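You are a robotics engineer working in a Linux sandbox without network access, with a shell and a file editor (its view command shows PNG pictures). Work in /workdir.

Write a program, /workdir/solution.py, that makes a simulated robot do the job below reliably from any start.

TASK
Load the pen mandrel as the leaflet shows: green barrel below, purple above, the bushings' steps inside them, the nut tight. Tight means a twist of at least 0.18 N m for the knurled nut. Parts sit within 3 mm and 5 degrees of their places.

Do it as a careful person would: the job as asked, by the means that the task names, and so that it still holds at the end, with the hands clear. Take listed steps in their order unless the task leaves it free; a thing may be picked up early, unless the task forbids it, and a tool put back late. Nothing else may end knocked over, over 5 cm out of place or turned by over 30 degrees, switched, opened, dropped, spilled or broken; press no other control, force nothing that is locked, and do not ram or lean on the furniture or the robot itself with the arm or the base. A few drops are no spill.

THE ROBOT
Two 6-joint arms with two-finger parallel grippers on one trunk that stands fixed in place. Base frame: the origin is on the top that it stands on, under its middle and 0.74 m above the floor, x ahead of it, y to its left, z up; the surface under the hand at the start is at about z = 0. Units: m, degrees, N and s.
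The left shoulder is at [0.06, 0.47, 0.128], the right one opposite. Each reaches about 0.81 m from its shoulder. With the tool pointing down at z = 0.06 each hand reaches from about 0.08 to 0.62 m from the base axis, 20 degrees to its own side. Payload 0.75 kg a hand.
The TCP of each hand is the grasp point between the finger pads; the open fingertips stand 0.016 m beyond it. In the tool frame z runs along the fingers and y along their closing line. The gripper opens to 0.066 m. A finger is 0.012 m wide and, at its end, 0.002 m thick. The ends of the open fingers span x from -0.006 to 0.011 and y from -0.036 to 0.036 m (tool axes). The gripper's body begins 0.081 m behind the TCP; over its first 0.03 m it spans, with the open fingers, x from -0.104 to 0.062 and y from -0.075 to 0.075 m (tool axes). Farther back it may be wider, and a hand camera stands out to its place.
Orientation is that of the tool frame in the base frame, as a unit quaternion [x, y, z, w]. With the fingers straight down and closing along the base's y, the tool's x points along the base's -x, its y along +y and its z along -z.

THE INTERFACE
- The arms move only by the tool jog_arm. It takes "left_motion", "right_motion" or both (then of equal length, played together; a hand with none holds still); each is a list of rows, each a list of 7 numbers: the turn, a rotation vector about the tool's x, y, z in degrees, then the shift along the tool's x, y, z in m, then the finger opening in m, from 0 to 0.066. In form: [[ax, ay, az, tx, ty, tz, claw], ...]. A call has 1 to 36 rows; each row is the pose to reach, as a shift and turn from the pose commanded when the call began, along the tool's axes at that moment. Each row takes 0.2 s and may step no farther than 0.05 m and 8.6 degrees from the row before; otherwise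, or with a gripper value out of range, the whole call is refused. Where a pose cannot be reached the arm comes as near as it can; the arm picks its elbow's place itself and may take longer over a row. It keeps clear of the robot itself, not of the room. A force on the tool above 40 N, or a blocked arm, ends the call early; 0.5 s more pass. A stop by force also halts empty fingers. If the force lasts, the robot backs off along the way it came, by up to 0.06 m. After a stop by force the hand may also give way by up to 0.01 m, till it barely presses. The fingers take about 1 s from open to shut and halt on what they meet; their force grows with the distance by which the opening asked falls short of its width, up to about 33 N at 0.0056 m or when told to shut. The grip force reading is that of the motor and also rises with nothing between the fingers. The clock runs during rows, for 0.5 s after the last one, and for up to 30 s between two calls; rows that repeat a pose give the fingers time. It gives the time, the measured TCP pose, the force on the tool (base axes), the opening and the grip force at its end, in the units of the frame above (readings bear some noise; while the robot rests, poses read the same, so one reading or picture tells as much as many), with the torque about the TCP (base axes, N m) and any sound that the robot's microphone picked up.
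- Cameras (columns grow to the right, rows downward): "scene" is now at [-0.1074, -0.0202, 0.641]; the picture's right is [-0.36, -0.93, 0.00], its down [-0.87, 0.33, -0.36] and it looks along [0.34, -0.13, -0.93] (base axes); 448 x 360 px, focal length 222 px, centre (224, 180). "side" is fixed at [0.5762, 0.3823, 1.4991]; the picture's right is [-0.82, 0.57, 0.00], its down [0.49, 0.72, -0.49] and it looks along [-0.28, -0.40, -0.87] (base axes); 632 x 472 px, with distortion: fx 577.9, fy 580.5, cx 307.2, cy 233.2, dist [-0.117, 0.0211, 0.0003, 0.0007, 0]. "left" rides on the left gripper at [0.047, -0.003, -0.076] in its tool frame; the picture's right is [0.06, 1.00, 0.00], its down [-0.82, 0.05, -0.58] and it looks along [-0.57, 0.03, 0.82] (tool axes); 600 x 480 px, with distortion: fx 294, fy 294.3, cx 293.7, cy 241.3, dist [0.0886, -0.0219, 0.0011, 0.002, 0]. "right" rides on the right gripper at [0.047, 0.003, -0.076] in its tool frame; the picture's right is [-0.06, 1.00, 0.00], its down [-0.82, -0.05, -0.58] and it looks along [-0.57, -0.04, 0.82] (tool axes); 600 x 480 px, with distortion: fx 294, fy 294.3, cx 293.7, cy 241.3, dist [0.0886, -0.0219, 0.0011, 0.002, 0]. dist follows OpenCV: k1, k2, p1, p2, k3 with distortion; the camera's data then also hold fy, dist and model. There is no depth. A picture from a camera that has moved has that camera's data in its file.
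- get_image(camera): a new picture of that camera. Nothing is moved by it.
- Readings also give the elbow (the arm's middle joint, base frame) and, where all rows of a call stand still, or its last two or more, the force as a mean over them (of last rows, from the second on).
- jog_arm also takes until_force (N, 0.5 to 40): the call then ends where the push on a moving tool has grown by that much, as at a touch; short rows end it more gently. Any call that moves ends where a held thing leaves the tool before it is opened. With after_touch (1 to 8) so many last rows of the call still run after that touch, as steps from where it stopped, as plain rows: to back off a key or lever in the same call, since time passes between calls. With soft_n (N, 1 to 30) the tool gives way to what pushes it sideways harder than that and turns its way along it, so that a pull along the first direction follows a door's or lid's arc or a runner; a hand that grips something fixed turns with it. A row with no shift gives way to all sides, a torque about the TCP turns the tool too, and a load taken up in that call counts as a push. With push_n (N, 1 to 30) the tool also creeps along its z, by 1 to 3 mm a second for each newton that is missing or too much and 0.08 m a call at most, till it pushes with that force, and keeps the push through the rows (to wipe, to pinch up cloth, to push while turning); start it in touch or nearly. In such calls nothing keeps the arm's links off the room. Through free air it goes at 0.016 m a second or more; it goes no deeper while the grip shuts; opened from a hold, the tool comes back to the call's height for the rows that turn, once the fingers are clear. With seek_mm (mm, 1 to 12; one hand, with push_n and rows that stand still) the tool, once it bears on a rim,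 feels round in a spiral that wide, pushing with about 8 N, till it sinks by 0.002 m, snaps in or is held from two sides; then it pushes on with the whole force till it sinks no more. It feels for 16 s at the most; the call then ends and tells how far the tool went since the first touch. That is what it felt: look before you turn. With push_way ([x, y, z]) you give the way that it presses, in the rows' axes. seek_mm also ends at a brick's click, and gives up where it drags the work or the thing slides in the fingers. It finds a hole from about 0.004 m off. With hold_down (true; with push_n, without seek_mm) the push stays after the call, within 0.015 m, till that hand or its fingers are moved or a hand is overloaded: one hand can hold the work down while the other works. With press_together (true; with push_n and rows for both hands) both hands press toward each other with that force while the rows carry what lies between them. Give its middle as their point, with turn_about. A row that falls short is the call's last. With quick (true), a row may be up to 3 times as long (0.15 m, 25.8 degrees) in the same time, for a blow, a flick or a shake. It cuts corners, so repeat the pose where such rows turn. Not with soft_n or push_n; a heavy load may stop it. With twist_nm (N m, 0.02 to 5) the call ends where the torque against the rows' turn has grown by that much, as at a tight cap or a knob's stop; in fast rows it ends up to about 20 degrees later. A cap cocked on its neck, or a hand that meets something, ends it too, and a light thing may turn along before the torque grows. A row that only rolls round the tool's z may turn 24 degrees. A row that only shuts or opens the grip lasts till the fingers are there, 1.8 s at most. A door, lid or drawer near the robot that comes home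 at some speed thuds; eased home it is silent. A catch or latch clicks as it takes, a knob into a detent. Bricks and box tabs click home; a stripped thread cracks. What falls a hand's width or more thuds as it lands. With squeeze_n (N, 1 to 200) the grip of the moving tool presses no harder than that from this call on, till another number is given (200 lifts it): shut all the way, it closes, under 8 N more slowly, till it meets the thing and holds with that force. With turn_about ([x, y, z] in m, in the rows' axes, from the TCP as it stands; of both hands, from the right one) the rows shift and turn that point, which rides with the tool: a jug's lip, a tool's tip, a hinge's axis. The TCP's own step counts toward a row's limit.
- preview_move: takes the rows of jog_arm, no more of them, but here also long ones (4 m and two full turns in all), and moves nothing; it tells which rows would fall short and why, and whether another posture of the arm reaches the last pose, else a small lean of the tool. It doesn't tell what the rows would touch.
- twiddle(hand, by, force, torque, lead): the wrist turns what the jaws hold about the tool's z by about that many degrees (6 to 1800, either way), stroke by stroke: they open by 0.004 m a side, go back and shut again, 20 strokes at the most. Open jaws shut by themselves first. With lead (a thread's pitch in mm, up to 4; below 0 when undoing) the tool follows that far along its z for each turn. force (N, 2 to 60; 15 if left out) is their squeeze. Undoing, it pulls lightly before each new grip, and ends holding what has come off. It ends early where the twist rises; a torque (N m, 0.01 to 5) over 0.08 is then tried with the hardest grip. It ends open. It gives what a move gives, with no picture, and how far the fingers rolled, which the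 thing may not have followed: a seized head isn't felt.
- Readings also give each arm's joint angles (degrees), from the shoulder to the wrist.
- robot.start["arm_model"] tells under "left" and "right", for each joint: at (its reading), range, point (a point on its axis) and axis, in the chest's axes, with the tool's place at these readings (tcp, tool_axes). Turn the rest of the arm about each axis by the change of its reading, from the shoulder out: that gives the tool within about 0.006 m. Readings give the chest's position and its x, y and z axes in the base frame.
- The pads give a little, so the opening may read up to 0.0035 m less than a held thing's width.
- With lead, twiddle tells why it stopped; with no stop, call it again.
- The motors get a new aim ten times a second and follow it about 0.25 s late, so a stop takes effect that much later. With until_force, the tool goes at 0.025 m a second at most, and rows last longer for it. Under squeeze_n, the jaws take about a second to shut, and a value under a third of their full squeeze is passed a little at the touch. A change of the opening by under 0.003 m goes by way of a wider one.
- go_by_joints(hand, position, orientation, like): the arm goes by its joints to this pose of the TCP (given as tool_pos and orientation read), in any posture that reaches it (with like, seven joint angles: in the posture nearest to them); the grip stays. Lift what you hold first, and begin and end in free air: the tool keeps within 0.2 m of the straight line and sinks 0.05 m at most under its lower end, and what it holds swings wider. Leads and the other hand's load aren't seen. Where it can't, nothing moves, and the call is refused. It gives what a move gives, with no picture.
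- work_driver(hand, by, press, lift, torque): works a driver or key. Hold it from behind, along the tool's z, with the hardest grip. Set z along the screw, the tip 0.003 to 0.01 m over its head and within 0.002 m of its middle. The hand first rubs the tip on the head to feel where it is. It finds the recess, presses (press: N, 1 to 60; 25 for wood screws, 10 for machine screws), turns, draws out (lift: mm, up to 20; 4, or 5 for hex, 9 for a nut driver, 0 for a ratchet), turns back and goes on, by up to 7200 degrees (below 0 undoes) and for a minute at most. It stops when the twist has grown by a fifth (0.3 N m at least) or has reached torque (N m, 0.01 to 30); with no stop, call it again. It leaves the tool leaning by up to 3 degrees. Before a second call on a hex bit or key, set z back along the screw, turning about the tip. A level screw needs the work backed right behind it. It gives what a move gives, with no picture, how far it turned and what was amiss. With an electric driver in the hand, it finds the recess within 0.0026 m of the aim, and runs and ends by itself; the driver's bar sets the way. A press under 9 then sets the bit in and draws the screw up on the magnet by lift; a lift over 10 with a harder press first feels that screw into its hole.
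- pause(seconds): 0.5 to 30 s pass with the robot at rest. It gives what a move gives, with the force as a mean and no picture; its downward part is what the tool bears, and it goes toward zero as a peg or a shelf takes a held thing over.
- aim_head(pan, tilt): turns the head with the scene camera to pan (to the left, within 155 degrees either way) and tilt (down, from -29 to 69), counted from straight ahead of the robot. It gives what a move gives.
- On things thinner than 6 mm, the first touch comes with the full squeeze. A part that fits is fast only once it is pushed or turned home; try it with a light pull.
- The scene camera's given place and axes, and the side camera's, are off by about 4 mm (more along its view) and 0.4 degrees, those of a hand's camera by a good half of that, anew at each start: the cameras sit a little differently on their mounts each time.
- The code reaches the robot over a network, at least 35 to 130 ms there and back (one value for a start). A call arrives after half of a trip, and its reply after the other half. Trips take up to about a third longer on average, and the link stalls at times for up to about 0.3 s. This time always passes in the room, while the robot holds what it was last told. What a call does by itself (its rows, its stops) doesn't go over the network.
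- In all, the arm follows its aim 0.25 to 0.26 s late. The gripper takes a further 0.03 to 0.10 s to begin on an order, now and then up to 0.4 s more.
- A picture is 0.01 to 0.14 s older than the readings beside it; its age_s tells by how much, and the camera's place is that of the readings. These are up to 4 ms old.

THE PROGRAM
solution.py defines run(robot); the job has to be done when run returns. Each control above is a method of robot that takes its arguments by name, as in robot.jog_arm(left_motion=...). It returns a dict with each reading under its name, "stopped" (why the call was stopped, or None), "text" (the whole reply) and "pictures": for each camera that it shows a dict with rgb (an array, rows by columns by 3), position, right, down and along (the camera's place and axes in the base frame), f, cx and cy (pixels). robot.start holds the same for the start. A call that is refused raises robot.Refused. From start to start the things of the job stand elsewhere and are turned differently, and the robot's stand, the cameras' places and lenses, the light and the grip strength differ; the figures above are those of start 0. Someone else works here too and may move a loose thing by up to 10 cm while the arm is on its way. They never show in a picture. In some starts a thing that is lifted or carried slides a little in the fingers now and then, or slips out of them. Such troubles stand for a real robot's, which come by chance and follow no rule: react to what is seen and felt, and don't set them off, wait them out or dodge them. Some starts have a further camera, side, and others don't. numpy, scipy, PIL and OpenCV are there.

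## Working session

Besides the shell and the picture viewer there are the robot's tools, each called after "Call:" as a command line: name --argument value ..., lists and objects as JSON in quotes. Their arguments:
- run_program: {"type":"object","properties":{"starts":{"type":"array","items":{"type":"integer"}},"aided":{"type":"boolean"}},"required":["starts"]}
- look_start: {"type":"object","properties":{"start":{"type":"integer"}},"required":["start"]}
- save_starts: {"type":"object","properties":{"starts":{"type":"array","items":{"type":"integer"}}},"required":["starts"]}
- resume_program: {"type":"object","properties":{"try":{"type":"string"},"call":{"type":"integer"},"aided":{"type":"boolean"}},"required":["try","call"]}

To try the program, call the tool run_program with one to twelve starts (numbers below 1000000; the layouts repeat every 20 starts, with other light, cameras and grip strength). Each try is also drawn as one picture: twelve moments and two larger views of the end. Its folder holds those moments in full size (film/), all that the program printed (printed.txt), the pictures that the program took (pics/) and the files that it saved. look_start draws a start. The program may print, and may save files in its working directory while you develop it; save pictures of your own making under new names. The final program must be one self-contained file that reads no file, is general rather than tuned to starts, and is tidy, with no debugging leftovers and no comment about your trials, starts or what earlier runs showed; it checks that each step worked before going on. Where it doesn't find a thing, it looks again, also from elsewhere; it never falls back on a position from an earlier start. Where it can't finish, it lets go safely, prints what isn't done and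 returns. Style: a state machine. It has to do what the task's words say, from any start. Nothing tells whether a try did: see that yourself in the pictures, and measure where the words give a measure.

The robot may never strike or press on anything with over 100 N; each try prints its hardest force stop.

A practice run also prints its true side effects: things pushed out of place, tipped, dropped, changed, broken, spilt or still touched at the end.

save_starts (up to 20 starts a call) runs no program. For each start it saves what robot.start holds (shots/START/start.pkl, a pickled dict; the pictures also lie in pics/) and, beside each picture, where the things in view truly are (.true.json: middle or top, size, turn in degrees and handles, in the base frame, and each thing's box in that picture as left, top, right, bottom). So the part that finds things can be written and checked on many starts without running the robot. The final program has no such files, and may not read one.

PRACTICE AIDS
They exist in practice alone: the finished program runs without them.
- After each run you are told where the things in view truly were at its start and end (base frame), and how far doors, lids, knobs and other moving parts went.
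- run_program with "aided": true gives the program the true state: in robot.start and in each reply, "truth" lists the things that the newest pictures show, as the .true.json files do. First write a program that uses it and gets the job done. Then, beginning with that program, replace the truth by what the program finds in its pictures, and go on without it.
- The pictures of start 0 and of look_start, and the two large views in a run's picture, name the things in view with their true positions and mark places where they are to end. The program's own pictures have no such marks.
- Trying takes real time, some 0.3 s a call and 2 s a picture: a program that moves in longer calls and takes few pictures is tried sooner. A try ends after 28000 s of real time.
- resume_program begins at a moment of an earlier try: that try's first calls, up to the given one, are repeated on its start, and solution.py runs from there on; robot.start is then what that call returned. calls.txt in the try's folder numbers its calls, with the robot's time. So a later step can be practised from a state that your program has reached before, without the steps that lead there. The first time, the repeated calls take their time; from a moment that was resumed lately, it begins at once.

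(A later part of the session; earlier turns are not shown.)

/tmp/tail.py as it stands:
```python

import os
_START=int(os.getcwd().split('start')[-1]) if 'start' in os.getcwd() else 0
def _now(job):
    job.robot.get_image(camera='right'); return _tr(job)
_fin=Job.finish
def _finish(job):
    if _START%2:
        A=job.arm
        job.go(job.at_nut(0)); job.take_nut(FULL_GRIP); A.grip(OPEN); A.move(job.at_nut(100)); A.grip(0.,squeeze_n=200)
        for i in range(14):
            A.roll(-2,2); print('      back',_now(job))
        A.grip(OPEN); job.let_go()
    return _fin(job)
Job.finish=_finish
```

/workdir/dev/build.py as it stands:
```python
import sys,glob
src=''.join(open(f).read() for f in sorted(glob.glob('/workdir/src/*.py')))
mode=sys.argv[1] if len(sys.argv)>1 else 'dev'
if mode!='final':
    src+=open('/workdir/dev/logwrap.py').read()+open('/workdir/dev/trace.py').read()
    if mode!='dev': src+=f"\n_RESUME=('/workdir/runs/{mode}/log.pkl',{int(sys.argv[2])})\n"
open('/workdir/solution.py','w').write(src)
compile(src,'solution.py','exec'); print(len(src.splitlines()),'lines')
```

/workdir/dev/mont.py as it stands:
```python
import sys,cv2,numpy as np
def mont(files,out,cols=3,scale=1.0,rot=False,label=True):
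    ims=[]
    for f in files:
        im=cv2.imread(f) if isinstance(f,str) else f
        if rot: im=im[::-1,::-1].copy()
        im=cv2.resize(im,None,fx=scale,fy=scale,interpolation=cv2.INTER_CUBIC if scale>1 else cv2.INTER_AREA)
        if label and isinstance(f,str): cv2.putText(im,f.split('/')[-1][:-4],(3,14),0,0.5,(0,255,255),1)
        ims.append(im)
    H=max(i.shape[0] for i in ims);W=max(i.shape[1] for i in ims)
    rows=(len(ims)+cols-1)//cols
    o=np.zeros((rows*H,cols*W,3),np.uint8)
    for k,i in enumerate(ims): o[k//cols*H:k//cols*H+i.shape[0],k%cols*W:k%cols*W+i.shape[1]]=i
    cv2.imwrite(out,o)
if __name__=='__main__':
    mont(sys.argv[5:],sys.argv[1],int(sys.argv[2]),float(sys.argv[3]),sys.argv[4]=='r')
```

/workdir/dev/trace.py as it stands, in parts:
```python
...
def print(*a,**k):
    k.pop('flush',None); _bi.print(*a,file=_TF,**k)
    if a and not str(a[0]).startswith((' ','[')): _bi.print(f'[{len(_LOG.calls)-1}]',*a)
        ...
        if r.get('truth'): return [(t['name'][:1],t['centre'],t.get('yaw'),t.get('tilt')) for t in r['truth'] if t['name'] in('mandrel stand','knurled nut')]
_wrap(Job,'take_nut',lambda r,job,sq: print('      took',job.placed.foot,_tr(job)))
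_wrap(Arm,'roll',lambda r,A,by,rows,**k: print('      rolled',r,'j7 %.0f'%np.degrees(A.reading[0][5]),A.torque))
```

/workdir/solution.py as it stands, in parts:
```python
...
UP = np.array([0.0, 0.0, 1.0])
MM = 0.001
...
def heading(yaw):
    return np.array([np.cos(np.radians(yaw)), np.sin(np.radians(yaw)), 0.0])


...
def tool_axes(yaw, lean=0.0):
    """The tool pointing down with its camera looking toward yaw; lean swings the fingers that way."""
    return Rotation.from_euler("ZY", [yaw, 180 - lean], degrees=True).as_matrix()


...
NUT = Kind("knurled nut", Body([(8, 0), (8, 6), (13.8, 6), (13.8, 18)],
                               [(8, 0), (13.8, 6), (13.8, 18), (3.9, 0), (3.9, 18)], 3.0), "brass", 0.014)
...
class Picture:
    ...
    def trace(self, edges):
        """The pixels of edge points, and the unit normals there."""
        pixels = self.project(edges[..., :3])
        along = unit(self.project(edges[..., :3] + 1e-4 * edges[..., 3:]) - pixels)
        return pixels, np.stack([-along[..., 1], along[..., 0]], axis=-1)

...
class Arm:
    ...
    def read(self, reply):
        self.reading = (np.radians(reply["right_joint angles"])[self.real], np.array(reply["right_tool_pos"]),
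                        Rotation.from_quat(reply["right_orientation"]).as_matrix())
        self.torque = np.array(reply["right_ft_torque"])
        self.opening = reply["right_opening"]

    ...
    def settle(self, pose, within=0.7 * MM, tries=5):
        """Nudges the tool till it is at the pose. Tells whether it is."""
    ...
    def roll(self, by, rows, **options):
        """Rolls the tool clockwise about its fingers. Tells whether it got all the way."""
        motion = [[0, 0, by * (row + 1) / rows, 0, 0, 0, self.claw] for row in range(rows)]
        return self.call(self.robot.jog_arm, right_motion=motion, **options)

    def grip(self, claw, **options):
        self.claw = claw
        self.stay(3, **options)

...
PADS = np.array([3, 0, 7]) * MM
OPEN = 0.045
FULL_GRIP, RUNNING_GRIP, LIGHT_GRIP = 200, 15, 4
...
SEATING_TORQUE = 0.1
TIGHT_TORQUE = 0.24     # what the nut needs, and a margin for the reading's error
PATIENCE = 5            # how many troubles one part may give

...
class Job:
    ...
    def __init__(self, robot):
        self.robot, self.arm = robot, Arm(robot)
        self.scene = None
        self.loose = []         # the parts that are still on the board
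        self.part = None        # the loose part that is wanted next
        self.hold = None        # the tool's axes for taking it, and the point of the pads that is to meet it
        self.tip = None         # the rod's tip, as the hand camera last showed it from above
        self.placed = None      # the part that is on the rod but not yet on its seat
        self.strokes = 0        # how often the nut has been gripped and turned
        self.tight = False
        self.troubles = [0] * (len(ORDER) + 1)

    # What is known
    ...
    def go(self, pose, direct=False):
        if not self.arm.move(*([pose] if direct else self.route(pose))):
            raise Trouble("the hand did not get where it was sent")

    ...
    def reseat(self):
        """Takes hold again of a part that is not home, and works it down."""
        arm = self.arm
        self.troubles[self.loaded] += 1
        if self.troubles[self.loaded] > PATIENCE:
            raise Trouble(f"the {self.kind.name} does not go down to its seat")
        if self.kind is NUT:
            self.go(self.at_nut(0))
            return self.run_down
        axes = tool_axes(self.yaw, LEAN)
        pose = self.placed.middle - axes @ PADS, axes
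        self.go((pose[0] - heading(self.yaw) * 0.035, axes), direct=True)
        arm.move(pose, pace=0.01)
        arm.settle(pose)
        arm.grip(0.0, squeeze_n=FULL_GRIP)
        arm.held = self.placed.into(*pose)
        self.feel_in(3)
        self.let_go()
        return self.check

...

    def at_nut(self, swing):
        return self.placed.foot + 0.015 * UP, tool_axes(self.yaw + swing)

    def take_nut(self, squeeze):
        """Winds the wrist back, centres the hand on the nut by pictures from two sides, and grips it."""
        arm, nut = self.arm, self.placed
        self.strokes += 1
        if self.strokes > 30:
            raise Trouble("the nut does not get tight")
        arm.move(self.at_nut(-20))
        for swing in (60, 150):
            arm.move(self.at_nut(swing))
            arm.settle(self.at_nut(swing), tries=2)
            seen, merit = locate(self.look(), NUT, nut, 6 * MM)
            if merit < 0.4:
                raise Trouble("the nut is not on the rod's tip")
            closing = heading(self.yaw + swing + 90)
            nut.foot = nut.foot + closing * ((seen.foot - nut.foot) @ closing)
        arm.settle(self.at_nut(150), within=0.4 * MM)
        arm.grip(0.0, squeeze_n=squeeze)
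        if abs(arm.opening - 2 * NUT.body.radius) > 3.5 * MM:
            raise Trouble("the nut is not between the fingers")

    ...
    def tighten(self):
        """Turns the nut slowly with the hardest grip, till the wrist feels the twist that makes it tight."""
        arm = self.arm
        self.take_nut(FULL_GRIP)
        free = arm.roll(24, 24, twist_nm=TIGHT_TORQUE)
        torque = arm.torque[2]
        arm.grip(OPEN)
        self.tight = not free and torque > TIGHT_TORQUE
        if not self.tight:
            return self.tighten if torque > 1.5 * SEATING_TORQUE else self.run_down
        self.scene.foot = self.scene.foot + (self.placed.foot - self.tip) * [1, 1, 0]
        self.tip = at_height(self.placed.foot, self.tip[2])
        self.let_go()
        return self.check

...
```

```bash
cd /workdir; grep -vE "settle|locate|r_read|cal " runs/015_start29/trace.txt | sed -n '14,140p' | cut -c1-215 | sed -e "s/stopped in row/row/; s/; the commanded pose is now the measured one//"
```

```text
[38] t=81.0 start_nut knurled nut
   [45] {'until_force': 18} p [ 0.195  -0.2327  0.2556] f [4.5, 7.1, 9.9] tz 0.04 w 0.0267 
      down_to 0.2340 left 3.2
[47] t=96.7 run_down knurled nut
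   [55] {'squeeze_n': 15} p [ 0.1957 -0.2337  0.2498] f [-1.8, -3.0, -0.1] tz -0.03 w 0.0251 
      took [ 0.1955 -0.2348  0.235 ] [('k', [0.201, -0.231, 0.244], -157.0, 0), ('m', [0.201, -0.231, 0.126], -91.0, 0)]
   [56] {'twist_nm': 0.1} p [ 0.1956 -0.2335  0.2489] f [-1.2, -3.7, 0.4] tz 0.06 w 0.025 
      rolled True j7 137 [ 0.05 -0.04  0.06]
[57] t=123.1 run_down knurled nut
   [70] {'squeeze_n': 15} p [ 0.1953 -0.2338  0.2483] f [-0.2, -2.0, 3.9] tz 0.01 w 0.0252 
      took [ 0.1956 -0.2352  0.234 ] [('k', [0.201, -0.231, 0.243], -84.0, 0), ('m', [0.201, -0.231, 0.126], -91.0, 0)]
   [71] {'twist_nm': 0.1} p [ 0.1956 -0.234   0.2474] f [1.4, 0.3, 2.7] tz 0.03 w 0.0251 
      rolled True j7 138 [-0.05  0.    0.03]
[72] t=152.3 run_down knurled nut
   [84] {'squeeze_n': 15} p [ 0.1949 -0.2339  0.2483] f [-1.4, -2.4, -0.1] tz -0.03 w 0.0251 
      took [ 0.196  -0.2345  0.233 ] [('k', [0.201, -0.231, 0.243], -10.0, 0), ('m', [0.201, -0.231, 0.126], -91.0, 0)]
   [85] {'twist_nm': 0.1} p [ 0.1958 -0.234   0.2477] f [-0.6, -0.7, 0.6] tz 0.08 w 0.0249 
      rolled True j7 137 [ 0.18 -0.11  0.08]
[86] t=182.7 run_down knurled nut
   [101] {'squeeze_n': 15} p [ 0.1938 -0.2351  0.2459] f [1.8, 5.6, 1.2] tz -0.06 w 0.0245 
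      took [ 0.1957 -0.235   0.232 ] [('k', [0.201, -0.231, 0.242], 63.0, 0), ('m', [0.201, -0.231, 0.126], -92.0, 0)]
   [102] {'twist_nm': 0.1} p [ 0.197  -0.2369  0.245 ] f [1.9, -0.1, 1.5] tz 0.03 w 0.0241 
      rolled True j7 138 [ 0.18 -0.21  0.03]
[103] t=214.7 run_down knurled nut
   [118] {'squeeze_n': 15} p [ 0.1957 -0.2357  0.247 ] f [1.9, 2.4, 0.0] tz 0.0 w 0.0245 
      took [ 0.1966 -0.2362  0.2309] [('k', [0.202, -0.232, 0.241], 138.0, 0), ('m', [0.202, -0.232, 0.126], -93.0, 0)]
   [119] {'twist_nm': 0.1} p [ 0.1963 -0.2359  0.2459] f [3.2, 3.0, -0.7] tz 0.03 w 0.0245 
      rolled True j7 137 [ 0.27 -0.27  0.03]
[120] t=248.9 run_down knurled nut
   [133] {'squeeze_n': 15} p [ 0.1964 -0.2356  0.2443] f [-1.8, -0.4, 0.1] tz -0.05 w 0.024 
the nut is not between the fingers
[133] t=269.0 recover knurled nut
[133] t=269.0 get_clear knurled nut
[135] t=272.2 take_stock knurled nut
      rod [-0.4  0.  -0.   2.9 -1.7 -1.1] agr 0.91
      truth: [ 0.201 -0.232] yaw -93.0 knurled nut [0.0, 0.0] z[0.231, 0.249] t0
      rise knurled nut 4.2
[138] t=279.9 check knurled nut
      rod [-0.3 -0.1 -0.   3.1 -1.9 -1. ] agr 0.90
      truth: [ 0.201 -0.232] yaw -93.0 knurled nut [0.0, 0.0] z[0.231, 0.249] t0
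      rise knurled nut 4.0
[140] t=282.3 reseat knurled nut
[141] t=287.9 run_down knurled nut
   [156] {'squeeze_n': 15} p [ 0.1957 -0.2359  0.2487] f [-2.2, -1.1, -1.0] tz -0.02 w 0.026 
      took [ 0.1965 -0.2365  0.234 ] [('k', [0.201, -0.233, 0.24], -149.0, 0), ('m', [0.201, -0.233, 0.126], -93.0, 0)]
   [157] {'twist_nm': 0.1} p [ 0.1963 -0.2358  0.2483] f [-0.7, -3.0, -0.5] tz 0.03 w 0.026 
      rolled True j7 137 [0.21 0.06 0.03]
[158] t=316.3 run_down knurled nut
   [172] {'squeeze_n': 15} p [ 0.194  -0.2367  0.2447] f [-0.5, 1.7, 3.9] tz 0.0 w 0.0245 
      took [ 0.1965 -0.2361  0.233 ] [('k', [0.201, -0.233, 0.239], -76.0, 0), ('m', [0.201, -0.233, 0.126], -93.0, 0)]
   [173] {'twist_nm': 0.1} p [ 0.1985 -0.238   0.2442] f [2.5, 1.7, -2.7] tz -0.05 w 0.0243 ['row 27 (right hand): the torque grew by the amount asked']
      rolled False j7 53 [-0.04  0.18 -0.05]
[174] t=345.5 tighten knurled nut
   [189] {'squeeze_n': 200} p [ 0.1969 -0.2368  0.2486] f [-1.3, -3.7, 0.7] tz 0.02 w 0.0264 
      took [ 0.1973 -0.2376  0.233 ] [('k', [0.202, -0.234, 0.239], 79.0, 0), ('m', [0.202, -0.234, 0.126], -95.0, 0)]
   [190] {'twist_nm': 0.24} p [ 0.1969 -0.2368  0.2485] f [-1.2, -3.2, -0.2] tz -0.05 w 0.0264 ['row 16 (right hand): the torque grew by the amount asked']
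      rolled False j7 -139 [ 0.33 -0.06 -0.05]
[191] t=370.9 run_down knurled nut
   [205] {'squeeze_n': 15} p [ 0.1968 -0.2373  0.2481] f [2.0, 5.1, 1.3] tz 0.03 w 0.0259 
      took [ 0.1976 -0.2375  0.233 ] [('k', [0.202, -0.234, 0.239], 68.0, 0), ('m', [0.202, -0.234, 0.127], -95.0, 0)]
   [206] {'twist_nm': 0.1} p [ 0.1974 -0.2367  0.2478] f [0.8, 1.9, 1.7] tz -0.08 w 0.0263 ['row 2 (right hand): the torque grew by the amount asked']
      rolled False j7 -149 [ 0.12 -0.02 -0.08]
[207] t=395.1 tighten knurled nut
   [220] {'squeeze_n': 200} p [ 0.1966 -0.2373  0.247 ] f [1.1, 4.6, 1.8] tz -0.04 w 0.0258 
      took [ 0.1971 -0.2374  0.233 ] [('k', [0.202, -0.234, 0.239], 68.0, 0), ('m', [0.202, -0.234, 0.126], -95.0, 0)]
   [221] {'twist_nm': 0.24} p [ 0.1966 -0.2373  0.2468] f [-1.0, -2.6, 0.5] tz 0.01 w 0.0258 ['row 4 (right hand): the torque grew by the amount asked']
      rolled False j7 -150 [ 0.25 -0.08  0.01]
[222] t=418.5 run_down knurled nut
   [232] {'squeeze_n': 15} p [ 0.197  -0.2371  0.2485] f [2.2, 5.3, 2.1] tz 0.05 w 0.0259 
      took [ 0.1976 -0.2376  0.233 ] [('k', [0.202, -0.234, 0.239], 68.0, 0), ('m', [0.202, -0.234, 0.126], -95.0, 0)]
   [233] {'twist_nm': 0.1} p [ 0.1979 -0.2372  0.2483] f [-0.3, 0.0, -0.1] tz -0.1 w 0.0266 ['row 3 (right hand): the torque grew by the amount asked']
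      rolled False j7 -149 [ 0.15 -0.01 -0.1 ]
[234] t=440.0 tighten knurled nut
   [249] {'squeeze_n': 200} p [ 0.1978 -0.2374  0.248 ] f [1.0, 0.2, 2.9] tz 0.01 w 0.0257 
      took [ 0.1977 -0.2382  0.233 ] [('k', [0.203, -0.235, 0.239], 67.0, 0), ('m', [0.203, -0.235, 0.126], -96.0, 0)]
   [250] {'twist_nm': 0.24} p [ 0.198  -0.2371  0.2482] f [-1.3, -1.1, -2.1] tz -0.01 w 0.0257 ['row 4 (right hand): the torque grew by the amount asked']
      rolled False j7 -150 [ 0.06 -0.34 -0.01]
[251] t=465.1 run_down knurled nut
   [266] {'squeeze_n': 15} p [ 0.1989 -0.2367  0.2492] f [-3.6, -5.2, 0.2] tz -0.04 w 0.0263 
      took [ 0.1977 -0.2381  0.233 ] [('k', [0.203, -0.235, 0.239], 67.0, 0), ('m', [0.203, -0.235, 0.126], -96.0, 0)]
   [267] {'twist_nm': 0.1} p [ 0.1989 -0.2366  0.2492] f [-0.8, -1.2, 0.4] tz -0.08 w 0.0264 ['row 3 (right hand): the torque grew by the amount asked']
      rolled False j7 -148 [-0.01  0.07 -0.08]
[268] t=490.6 tighten knurled nut
   [283] {'squeeze_n': 200} p [ 0.1971 -0.2379  0.2457] f [0.4, 0.6, 2.3] tz 0.04 w 0.0258 
      took [ 0.1977 -0.2381  0.233 ] [('k', [0.203, -0.235, 0.239], 67.0, 0), ('m', [0.203, -0.235, 0.126], -96.0, 0)]
   [284] {'twist_nm': 0.24} p [ 0.1972 -0.2377  0.2457] f [-1.1, -1.7, -2.3] tz 0.0 w 0.0258 ['row 4 (right hand): the torque grew by the amount asked']
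      rolled False j7 -150 [ 0.31 -0.07  0.  ]
[285] t=516.0 run_down knurled nut
   [300] {'squeeze_n': 15} p [ 0.1978 -0.2375  0.247 ] f [-0.4, -0.4, 3.9] tz 0.02 w 0.0262 
      took [ 0.1979 -0.238   0.233 ] [('k', [0.203, -0.235, 0.239], 67.0, 0), ('m', [0.203, -0.235, 0.126], -96.0, 0)]
   [301] {'twist_nm': 0.1} p [ 0.1986 -0.2367  0.2472] f [0.3, 0.8, 1.1] tz -0.06 w 0.0264 ['row 3 (right hand): the torque grew by the amount asked']
      rolled False j7 -148 [ 0.07 -0.02 -0.06]
[302] t=541.7 tighten knurled nut
   [316] {'squeeze_n': 200} p [ 0.1964 -0.2386  0.2473] f [-0.6, 2.2, 0.7] tz -0.03 w 0.0259 
      took [ 0.1976 -0.2382  0.233 ] [('k', [0.203, -0.235, 0.239], 67.0, 0), ('m', [0.203, -0.235, 0.126], -96.0, 0)]
   [317] {'twist_nm': 0.24} p [ 0.1963 -0.2383  0.2472] f [-1.3, -1.6, -3.8] tz 0.03 w 0.0259 ['row 4 (right hand): the torque grew by the amount asked']
      rolled False j7 -150 [ 0.27 -0.06  0.03]
[318] t=566.0 run_down knurled nut
   [332] {'squeeze_n': 15} p [ 0.1977 -0.2373  0.2467] f [-0.9, -0.8, 3.6] tz 0.04 w 0.0261 
      took [ 0.1979 -0.2379  0.233 ] [('k', [0.203, -0.235, 0.239], 67.0, 0), ('m', [0.203, -0.235, 0.126], -96.0, 0)]
   [333] {'twist_nm': 0.1} p [ 0.1979 -0.2371  0.2466] f [-0.5, -0.2, 0.4] tz -0.09 w 0.026 ['row 3 (right hand): the torque grew by the amount asked']
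      rolled False j7 -148 [-0.02 -0.02 -0.09]
[334] t=590.4 tighten knurled nut
   [349] {'squeeze_n': 200} p [ 0.1983 -0.2373  0.2483] f [-2.7, -4.6, -0.4] tz -0.04 w 0.0257 
      took [ 0.1979 -0.2381  0.233 ] [('k', [0.203, -0.235, 0.239], 67.0, 0), ('m', [0.203, -0.235, 0.126], -96.0, 0)]
   [350] {'twist_nm': 0.24} p [ 0.1987 -0.237   0.2484] f [-2.4, -3.5, 0.4] tz -0.01 w 0.0257 ['row 4 (right hand): the torque grew by the amount asked']
      rolled False j7 -149 [ 0.42 -0.09 -0.01]
[351] t=615.6 run_down knurled nut
   [366] {'squeeze_n': 15} p [ 0.1978 -0.2377  0.2491] f [0.5, 1.6, -0.2] tz -0.02 w 0.0261 
      took [ 0.1979 -0.2382  0.233 ] [('k', [0.203, -0.235, 0.239], 67.0, 0), ('m', [0.203, -0.235, 0.126], -96.0, 0)]
   [367] {'twist_nm': 0.1} p [ 0.1976 -0.2374  0.2491] f [-0.5, 0.0, 0.0] tz -0.11 w 0.0261 ['row 2 (right hand): the torque grew by the amount asked']
      rolled False j7 -148 [ 0.01 -0.02 -0.11]
[368] t=641.4 tighten knurled nut
   [381] {'squeeze_n': 200} p [ 0.1986 -0.2369  0.2507] f [-0.9, -1.0, -2.0] tz 0.04 w 0.0255 
      took [ 0.1978 -0.2382  0.233 ] [('k', [0.203, -0.235, 0.239], 67.0, 0), ('m', [0.203, -0.235, 0.126], -96.0, 0)]
   [382] {'twist_nm': 0.24} p [ 0.1985 -0.2369  0.2507] f [-2.6, -2.1, 0.4] tz -0.01 w 0.0255 ['row 5 (right hand): the torque grew by the amount asked']
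      rolled False j7 -150 [ 0.3  -0.05 -0.01]
[383] t=665.2 run_down knurled nut
   [391] {'squeeze_n': 15} p [ 0.1977 -0.2373  0.2484] f [-1.4, -5.7, 0.2] tz 0.04 w 0.0262 
      took [ 0.1978 -0.238   0.233 ] [('k', [0.203, -0.235, 0.239], 67.0, 0), ('m', [0.203, -0.235, 0.126], -96.0, 0)]
   [392] {'twist_nm': 0.1} p [ 0.1977 -0.2373  0.2485] f [-0.8, -1.5, -0.3] tz -0.08 w 0.0263 ['row 3 (right hand): the torque grew by the amount asked']
      rolled False j7 -148 [ 0.02  0.03 -0.08]
[393] t=684.7 tighten knurled nut
   [406] {'squeeze_n': 200} p [ 0.1978 -0.2378  0.2487] f [0.5, 2.3, -0.8] tz 0.02 w 0.0256 
      took [ 0.1979 -0.2382  0.233 ] [('k', [0.203, -0.235, 0.239], 67.0, 0), ('m', [0.203, -0.235, 0.126], -96.0, 0)]
   [407] {'twist_nm': 0.24} p [ 0.1976 -0.2377  0.2489] f [-2.0, -1.6, -0.2] tz -0.01 w 0.0256 ['row 4 (right hand): the torque grew by the amount asked']
      rolled False j7 -150 [ 0.08  0.01 -0.01]
```

```bash
cd /workdir; for s in 31 33 35; do echo == $s; grep -E "took|twist_nm|rise|truth" runs/015_start$s/trace.txt | head -36 | sed -E "s/stopped in row/row/; s/\(right hand\).*//; s/took \[[^]]*\]//; s/p \[.*tz/tz/" | cut -c1-120 | paste - - | tail -13; done; ls runs/015_start*/*rise*
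```

```text
== 31
   [128] {'twist_nm': 0.1} tz 0.02 w 0.0265 	       [('k', [0.203, -0.234, 0.24], -151.0, 0), ('m', [0.203, -0.234, 0.126], -95.0, 0)]
   [145] {'twist_nm': 0.1} tz 0.04 w 0.0244 	      truth: [ 0.203 -0.234] yaw -95.0 knurled nut [0.0, 0.0] z[0.23, 0.248] t0
      rise knurled nut 2.0	      truth: [ 0.203 -0.234] yaw -95.0 knurled nut [0.0, 0.0] z[0.23, 0.248] t0
      rise knurled nut 1.2	       [('k', [0.203, -0.234, 0.239], -78.0, 0), ('m', [0.203, -0.234, 0.126], -95.0, 0)]
   [185] {'twist_nm': 0.1} tz -0.22 w 0.0262 ['row 27 	       [('k', [0.203, -0.235, 0.239], 78.0, 0), ('m', [0.203, -0.235, 0.126], -96.0, 0)]
   [199] {'twist_nm': 0.24} tz -0.06 w 0.0267 ['row 17 	       [('k', [0.203, -0.235, 0.239], 66.0, 0), ('m', [0.203, -0.235, 0.126], -96.0, 0)]
   [216] {'twist_nm': 0.1} tz 0.0 w 0.0263 ['row 2 	       [('k', [0.203, -0.235, 0.239], 66.0, 0), ('m', [0.203, -0.235, 0.126], -97.0, 0)]
   [233] {'twist_nm': 0.24} tz 0.02 w 0.0254 ['row 5 	       [('k', [0.204, -0.236, 0.239], 65.0, 0), ('m', [0.204, -0.236, 0.126], -98.0, 0)]
   [250] {'twist_nm': 0.1} tz -0.01 w 0.0263 ['row 3 	       [('k', [0.204, -0.236, 0.239], 65.0, 0), ('m', [0.204, -0.236, 0.126], -98.0, 0)]
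   [262] {'twist_nm': 0.24} tz 0.04 w 0.0259 ['row 4 	       [('k', [0.204, -0.236, 0.239], 65.0, 0), ('m', [0.204, -0.236, 0.126], -98.0, 0)]
   [279] {'twist_nm': 0.1} tz 0.0 w 0.0268 ['row 3 	       [('k', [0.204, -0.236, 0.239], 65.0, 0), ('m', [0.204, -0.236, 0.126], -98.0, 0)]
   [296] {'twist_nm': 0.24} tz 0.03 w 0.0258 ['row 4 	       [('k', [0.204, -0.236, 0.239], 65.0, 0), ('m', [0.204, -0.236, 0.126], -98.0, 0)]
   [311] {'twist_nm': 0.1} tz -0.03 w 0.0263 ['row 3 	       [('k', [0.204, -0.236, 0.239], 65.0, 0), ('m', [0.204, -0.236, 0.126], -98.0, 0)]
== 33
   [121] {'twist_nm': 0.1} tz 0.05 w 0.0261 	       [('k', [0.201, -0.231, 0.24], -150.0, 0), ('m', [0.201, -0.231, 0.126], -91.0, 0)]
   [138] {'twist_nm': 0.1} tz 0.03 w 0.026 	       [('k', [0.201, -0.231, 0.239], -77.0, 0), ('m', [0.201, -0.231, 0.126], -92.0, 0)]
   [153] {'twist_nm': 0.1} tz -0.22 w 0.0247 ['row 27 	       [('k', [0.201, -0.231, 0.239], 76.0, 0), ('m', [0.201, -0.231, 0.126], -93.0, 0)]
   [170] {'twist_nm': 0.24} tz 0.06 w 0.025 ['row 13 	       [('k', [0.201, -0.231, 0.239], 69.0, 0), ('m', [0.201, -0.231, 0.126], -93.0, 0)]
   [183] {'twist_nm': 0.1} tz -0.05 w 0.0251 ['row 2 	       [('k', [0.201, -0.231, 0.239], 69.0, 0), ('m', [0.201, -0.231, 0.126], -92.0, 0)]
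   [198] {'twist_nm': 0.24} tz -0.01 w 0.0257 ['row 4 	       [('k', [0.201, -0.231, 0.239], 69.0, 0), ('m', [0.201, -0.231, 0.126], -92.0, 0)]
   [215] {'twist_nm': 0.1} tz -0.05 w 0.0251 ['row 2 	       [('k', [0.201, -0.231, 0.239], 68.0, 0), ('m', [0.201, -0.231, 0.126], -93.0, 0)]
   [232] {'twist_nm': 0.24} tz -0.02 w 0.0261 ['row 4 	       [('k', [0.201, -0.231, 0.239], 68.0, 0), ('m', [0.201, -0.231, 0.126], -93.0, 0)]
   [249] {'twist_nm': 0.1} tz -0.05 w 0.0243 ['row 2 	       [('k', [0.201, -0.231, 0.239], 68.0, 0), ('m', [0.201, -0.231, 0.126], -93.0, 0)]
   [265] {'twist_nm': 0.24} tz 0.01 w 0.0259 ['row 4 	       [('k', [0.201, -0.231, 0.239], 68.0, 0), ('m', [0.201, -0.231, 0.126], -93.0, 0)]
   [282] {'twist_nm': 0.1} tz -0.05 w 0.0247 ['row 2 	       [('k', [0.2, -0.231, 0.239], 68.0, 0), ('m', [0.2, -0.231, 0.126], -93.0, 0)]
   [299] {'twist_nm': 0.24} tz 0.04 w 0.0242 ['row 4 	       [('k', [0.2, -0.231, 0.239], 68.0, 0), ('m', [0.2, -0.231, 0.126], -93.0, 0)]
   [316] {'twist_nm': 0.1} tz -0.09 w 0.025 ['row 2 	       [('k', [0.2, -0.231, 0.239], 68.0, 0), ('m', [0.2, -0.231, 0.126], -93.0, 0)]
== 35
   [124] {'twist_nm': 0.1} tz 0.05 w 0.0248 	      truth: [ 0.2  -0.23] yaw -91.0 knurled nut [0.0, 0.0] z[0.231, 0.249] t0
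      rise knurled nut 4.0	      truth: [ 0.2  -0.23] yaw -91.0 knurled nut [0.0, 0.0] z[0.231, 0.249] t0
      rise knurled nut 4.0	       [('k', [0.2, -0.23, 0.24], -150.0, 0), ('m', [0.2, -0.23, 0.126], -91.0, 0)]
   [161] {'twist_nm': 0.1} tz 0.04 w 0.0261 	       [('k', [0.2, -0.23, 0.239], -78.0, 0), ('m', [0.2, -0.23, 0.126], -91.0, 0)]
   [175] {'twist_nm': 0.1} tz -0.16 w 0.0264 ['row 27 	       [('k', [0.2, -0.229, 0.239], 80.0, 0), ('m', [0.2, -0.229, 0.126], -91.0, 0)]
   [192] {'twist_nm': 0.24} tz 0.05 w 0.026 	       [('k', [0.2, -0.229, 0.239], 68.0, 0), ('m', [0.2, -0.229, 0.126], -91.0, 0)]
   [205] {'twist_nm': 0.1} tz 0.01 w 0.0264 ['row 2 	       [('k', [0.2, -0.23, 0.239], 68.0, 0), ('m', [0.2, -0.23, 0.126], -91.0, 0)]
   [220] {'twist_nm': 0.24} tz -0.03 w 0.026 ['row 4 	       [('k', [0.2, -0.23, 0.239], 68.0, 0), ('m', [0.2, -0.23, 0.126], -91.0, 0)]
   [236] {'twist_nm': 0.1} tz -0.04 w 0.026 ['row 2 	       [('k', [0.2, -0.229, 0.239], 68.0, 0), ('m', [0.2, -0.229, 0.127], -91.0, 0)]
   [251] {'twist_nm': 0.24} tz 0.04 w 0.0259 ['row 4 	       [('k', [0.2, -0.229, 0.239], 68.0, 0), ('m', [0.2, -0.23, 0.126], -91.0, 0)]
   [268] {'twist_nm': 0.1} tz 0.03 w 0.0263 ['row 2 	       [('k', [0.2, -0.23, 0.239], 68.0, 0), ('m', [0.2, -0.23, 0.126], -91.0, 0)]
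   [285] {'twist_nm': 0.24} tz -0.01 w 0.0259 ['row 4 	       [('k', [0.2, -0.23, 0.239], 68.0, 0), ('m', [0.2, -0.23, 0.126], -91.0, 0)]
   [297] {'twist_nm': 0.1} tz -0.01 w 0.0264 ['row 2 	       [('k', [0.2, -0.23, 0.239], 68.0, 0), ('m', [0.2, -0.23, 0.126], -92.0, 0)]
runs/015_start29/ov017_rise.jpg
runs/015_start29/ov018_rise.jpg
runs/015_start29/ov067_rise.jpg
runs/015_start29/ov068_rise.jpg
runs/015_start29/ov069_rise.jpg
runs/015_start31/ov019_rise.jpg
runs/015_start31/ov020_rise.jpg
runs/015_start31/ov067_rise.jpg
runs/015_start31/ov068_rise.jpg
runs/015_start33/ov053_rise.jpg
runs/015_start33/ov054_rise.jpg
runs/015_start33/ov063_rise.jpg
runs/015_start33/ov064_rise.jpg
runs/015_start33/ov069_rise.jpg
runs/015_start33/ov070_rise.jpg
runs/015_start35/ov017_rise.jpg
runs/015_start35/ov018_rise.jpg
runs/015_start35/ov067_rise.jpg
runs/015_start35/ov068_rise.jpg
runs/015_start35/ov069_rise.jpg
runs/015_start35/ov070_rise.jpg
```

```bash
cd /workdir; python dev/mont.py view/a.png 3 1 n $(ls runs/015_start29/*rise* | head -2) $(ls runs/015_start35/*rise* | tail -1) $(ls runs/015_start29/*loc* | sed -n '4,5p') $(ls runs/015_start29/*held*|head -1)
```

```text
(no output)
```

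View /workdir/view/a.png

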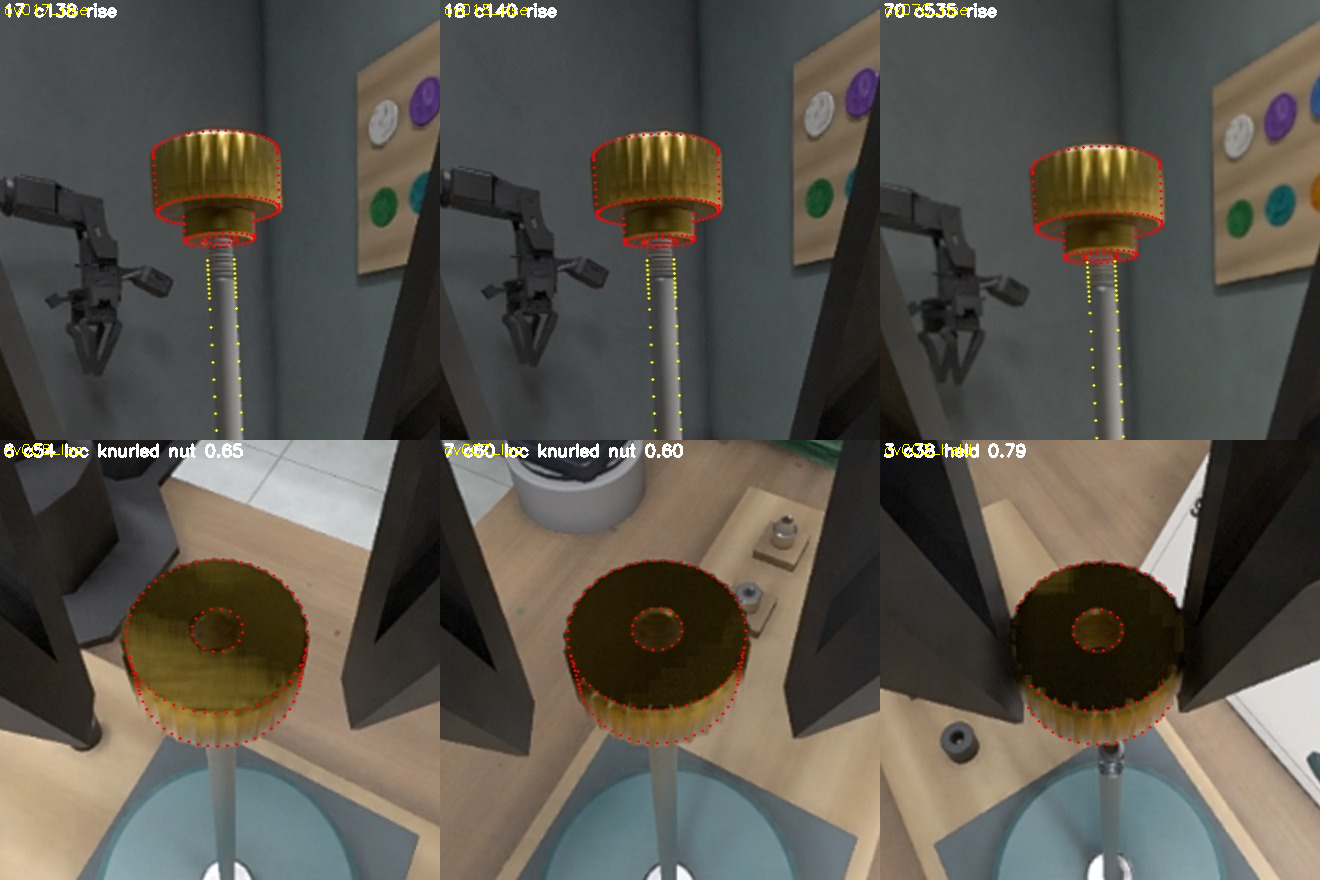

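```bash
cd /workdir
cat > dev/ed.py <<'E'
def sub(path,a,b,n=1):
    s=open(path).read(); assert s.count(a)>=1,(path,a); assert n!=1 or s.count(a)==1,(path,a,s.count(a)); open(path,'w').write(s.replace(a,b))
def between(path,a,b,new):
    s=open(path).read(); i=s.index(a); j=s.index(b,i); open(path,'w').write(s[:i]+new+s[j:])
A,B,C,D,E,F,G=['/workdir/src/'+n+'.py' for n in 'a_geometry b_things c_picture d_arm e_scene f_parts g_job'.split()]
T='/workdir/dev/trace.py'
E
cd dev; python - <<'E'
from ed import *
sub(G,'''TIGHT_TORQUE = 0.24     # what the nut needs, and a margin for the reading's error
''','''TIGHT_TORQUE = 0.28     # the 0.18 N m that the nut needs, and the wrist's friction that shows in the reading
''')
sub(G,'''    def at_nut(self, swing):
        return self.placed.foot + 0.015 * UP, tool_axes(self.yaw + swing)

    def take_nut(self, squeeze):''','''    def at_nut(self, swing, ahead=0.0):
        yaw = self.yaw + swing
        return self.placed.foot + 0.019 * UP + ahead * heading(yaw), tool_axes(yaw)

    def take_nut(self, squeeze, ahead=0.0):''')
sub(G,"if self.strokes > 30:","if self.strokes > 20:")
sub(G,"arm.settle(self.at_nut(150), within=0.4 * MM)","arm.settle(self.at_nut(150, ahead), within=0.4 * MM)")
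sub(G,"if abs(arm.opening - 2 * NUT.body.radius) > 3.5 * MM:","if abs(arm.opening + 2 * MM - 2 * NUT.body.radius) > 4 * MM:")
between(G,'''        self.take_nut(FULL_GRIP)
''','''        self.scene.foot = self.scene.foot +''','''        self.take_nut(FULL_GRIP, PADS[0])
        torques = []
        while len(torques) < 12 and not self.tight:
            arm.roll(2, 2)
            torques.append(arm.torque[2])
            self.tight = sum(torque > TIGHT_TORQUE for torque in torques) > 1
        arm.grip(OPEN)
        if not self.tight:
            return self.tighten if max(torques) > 1.5 * SEATING_TORQUE else self.run_down
''')
sub(G,'''            self.go(self.at_nut(0))
''','''            self.tight = False
            self.go(self.at_nut(0))
''')
sub(T,"lambda r,job,sq:","lambda r,job,*a:")
sub(T,"print('      rolled',r,'j7 %.0f'%np.degrees(A.reading[0][5]),A.torque)","print('      rolled',r,'j7 %.0f'%np.degrees(A.reading[0][5]),A.torque[2],A.opening)")
E
cd ..; python dev/build.py dev; cat /tmp/tail.py >> solution.py
```

```text
1573 lines
```

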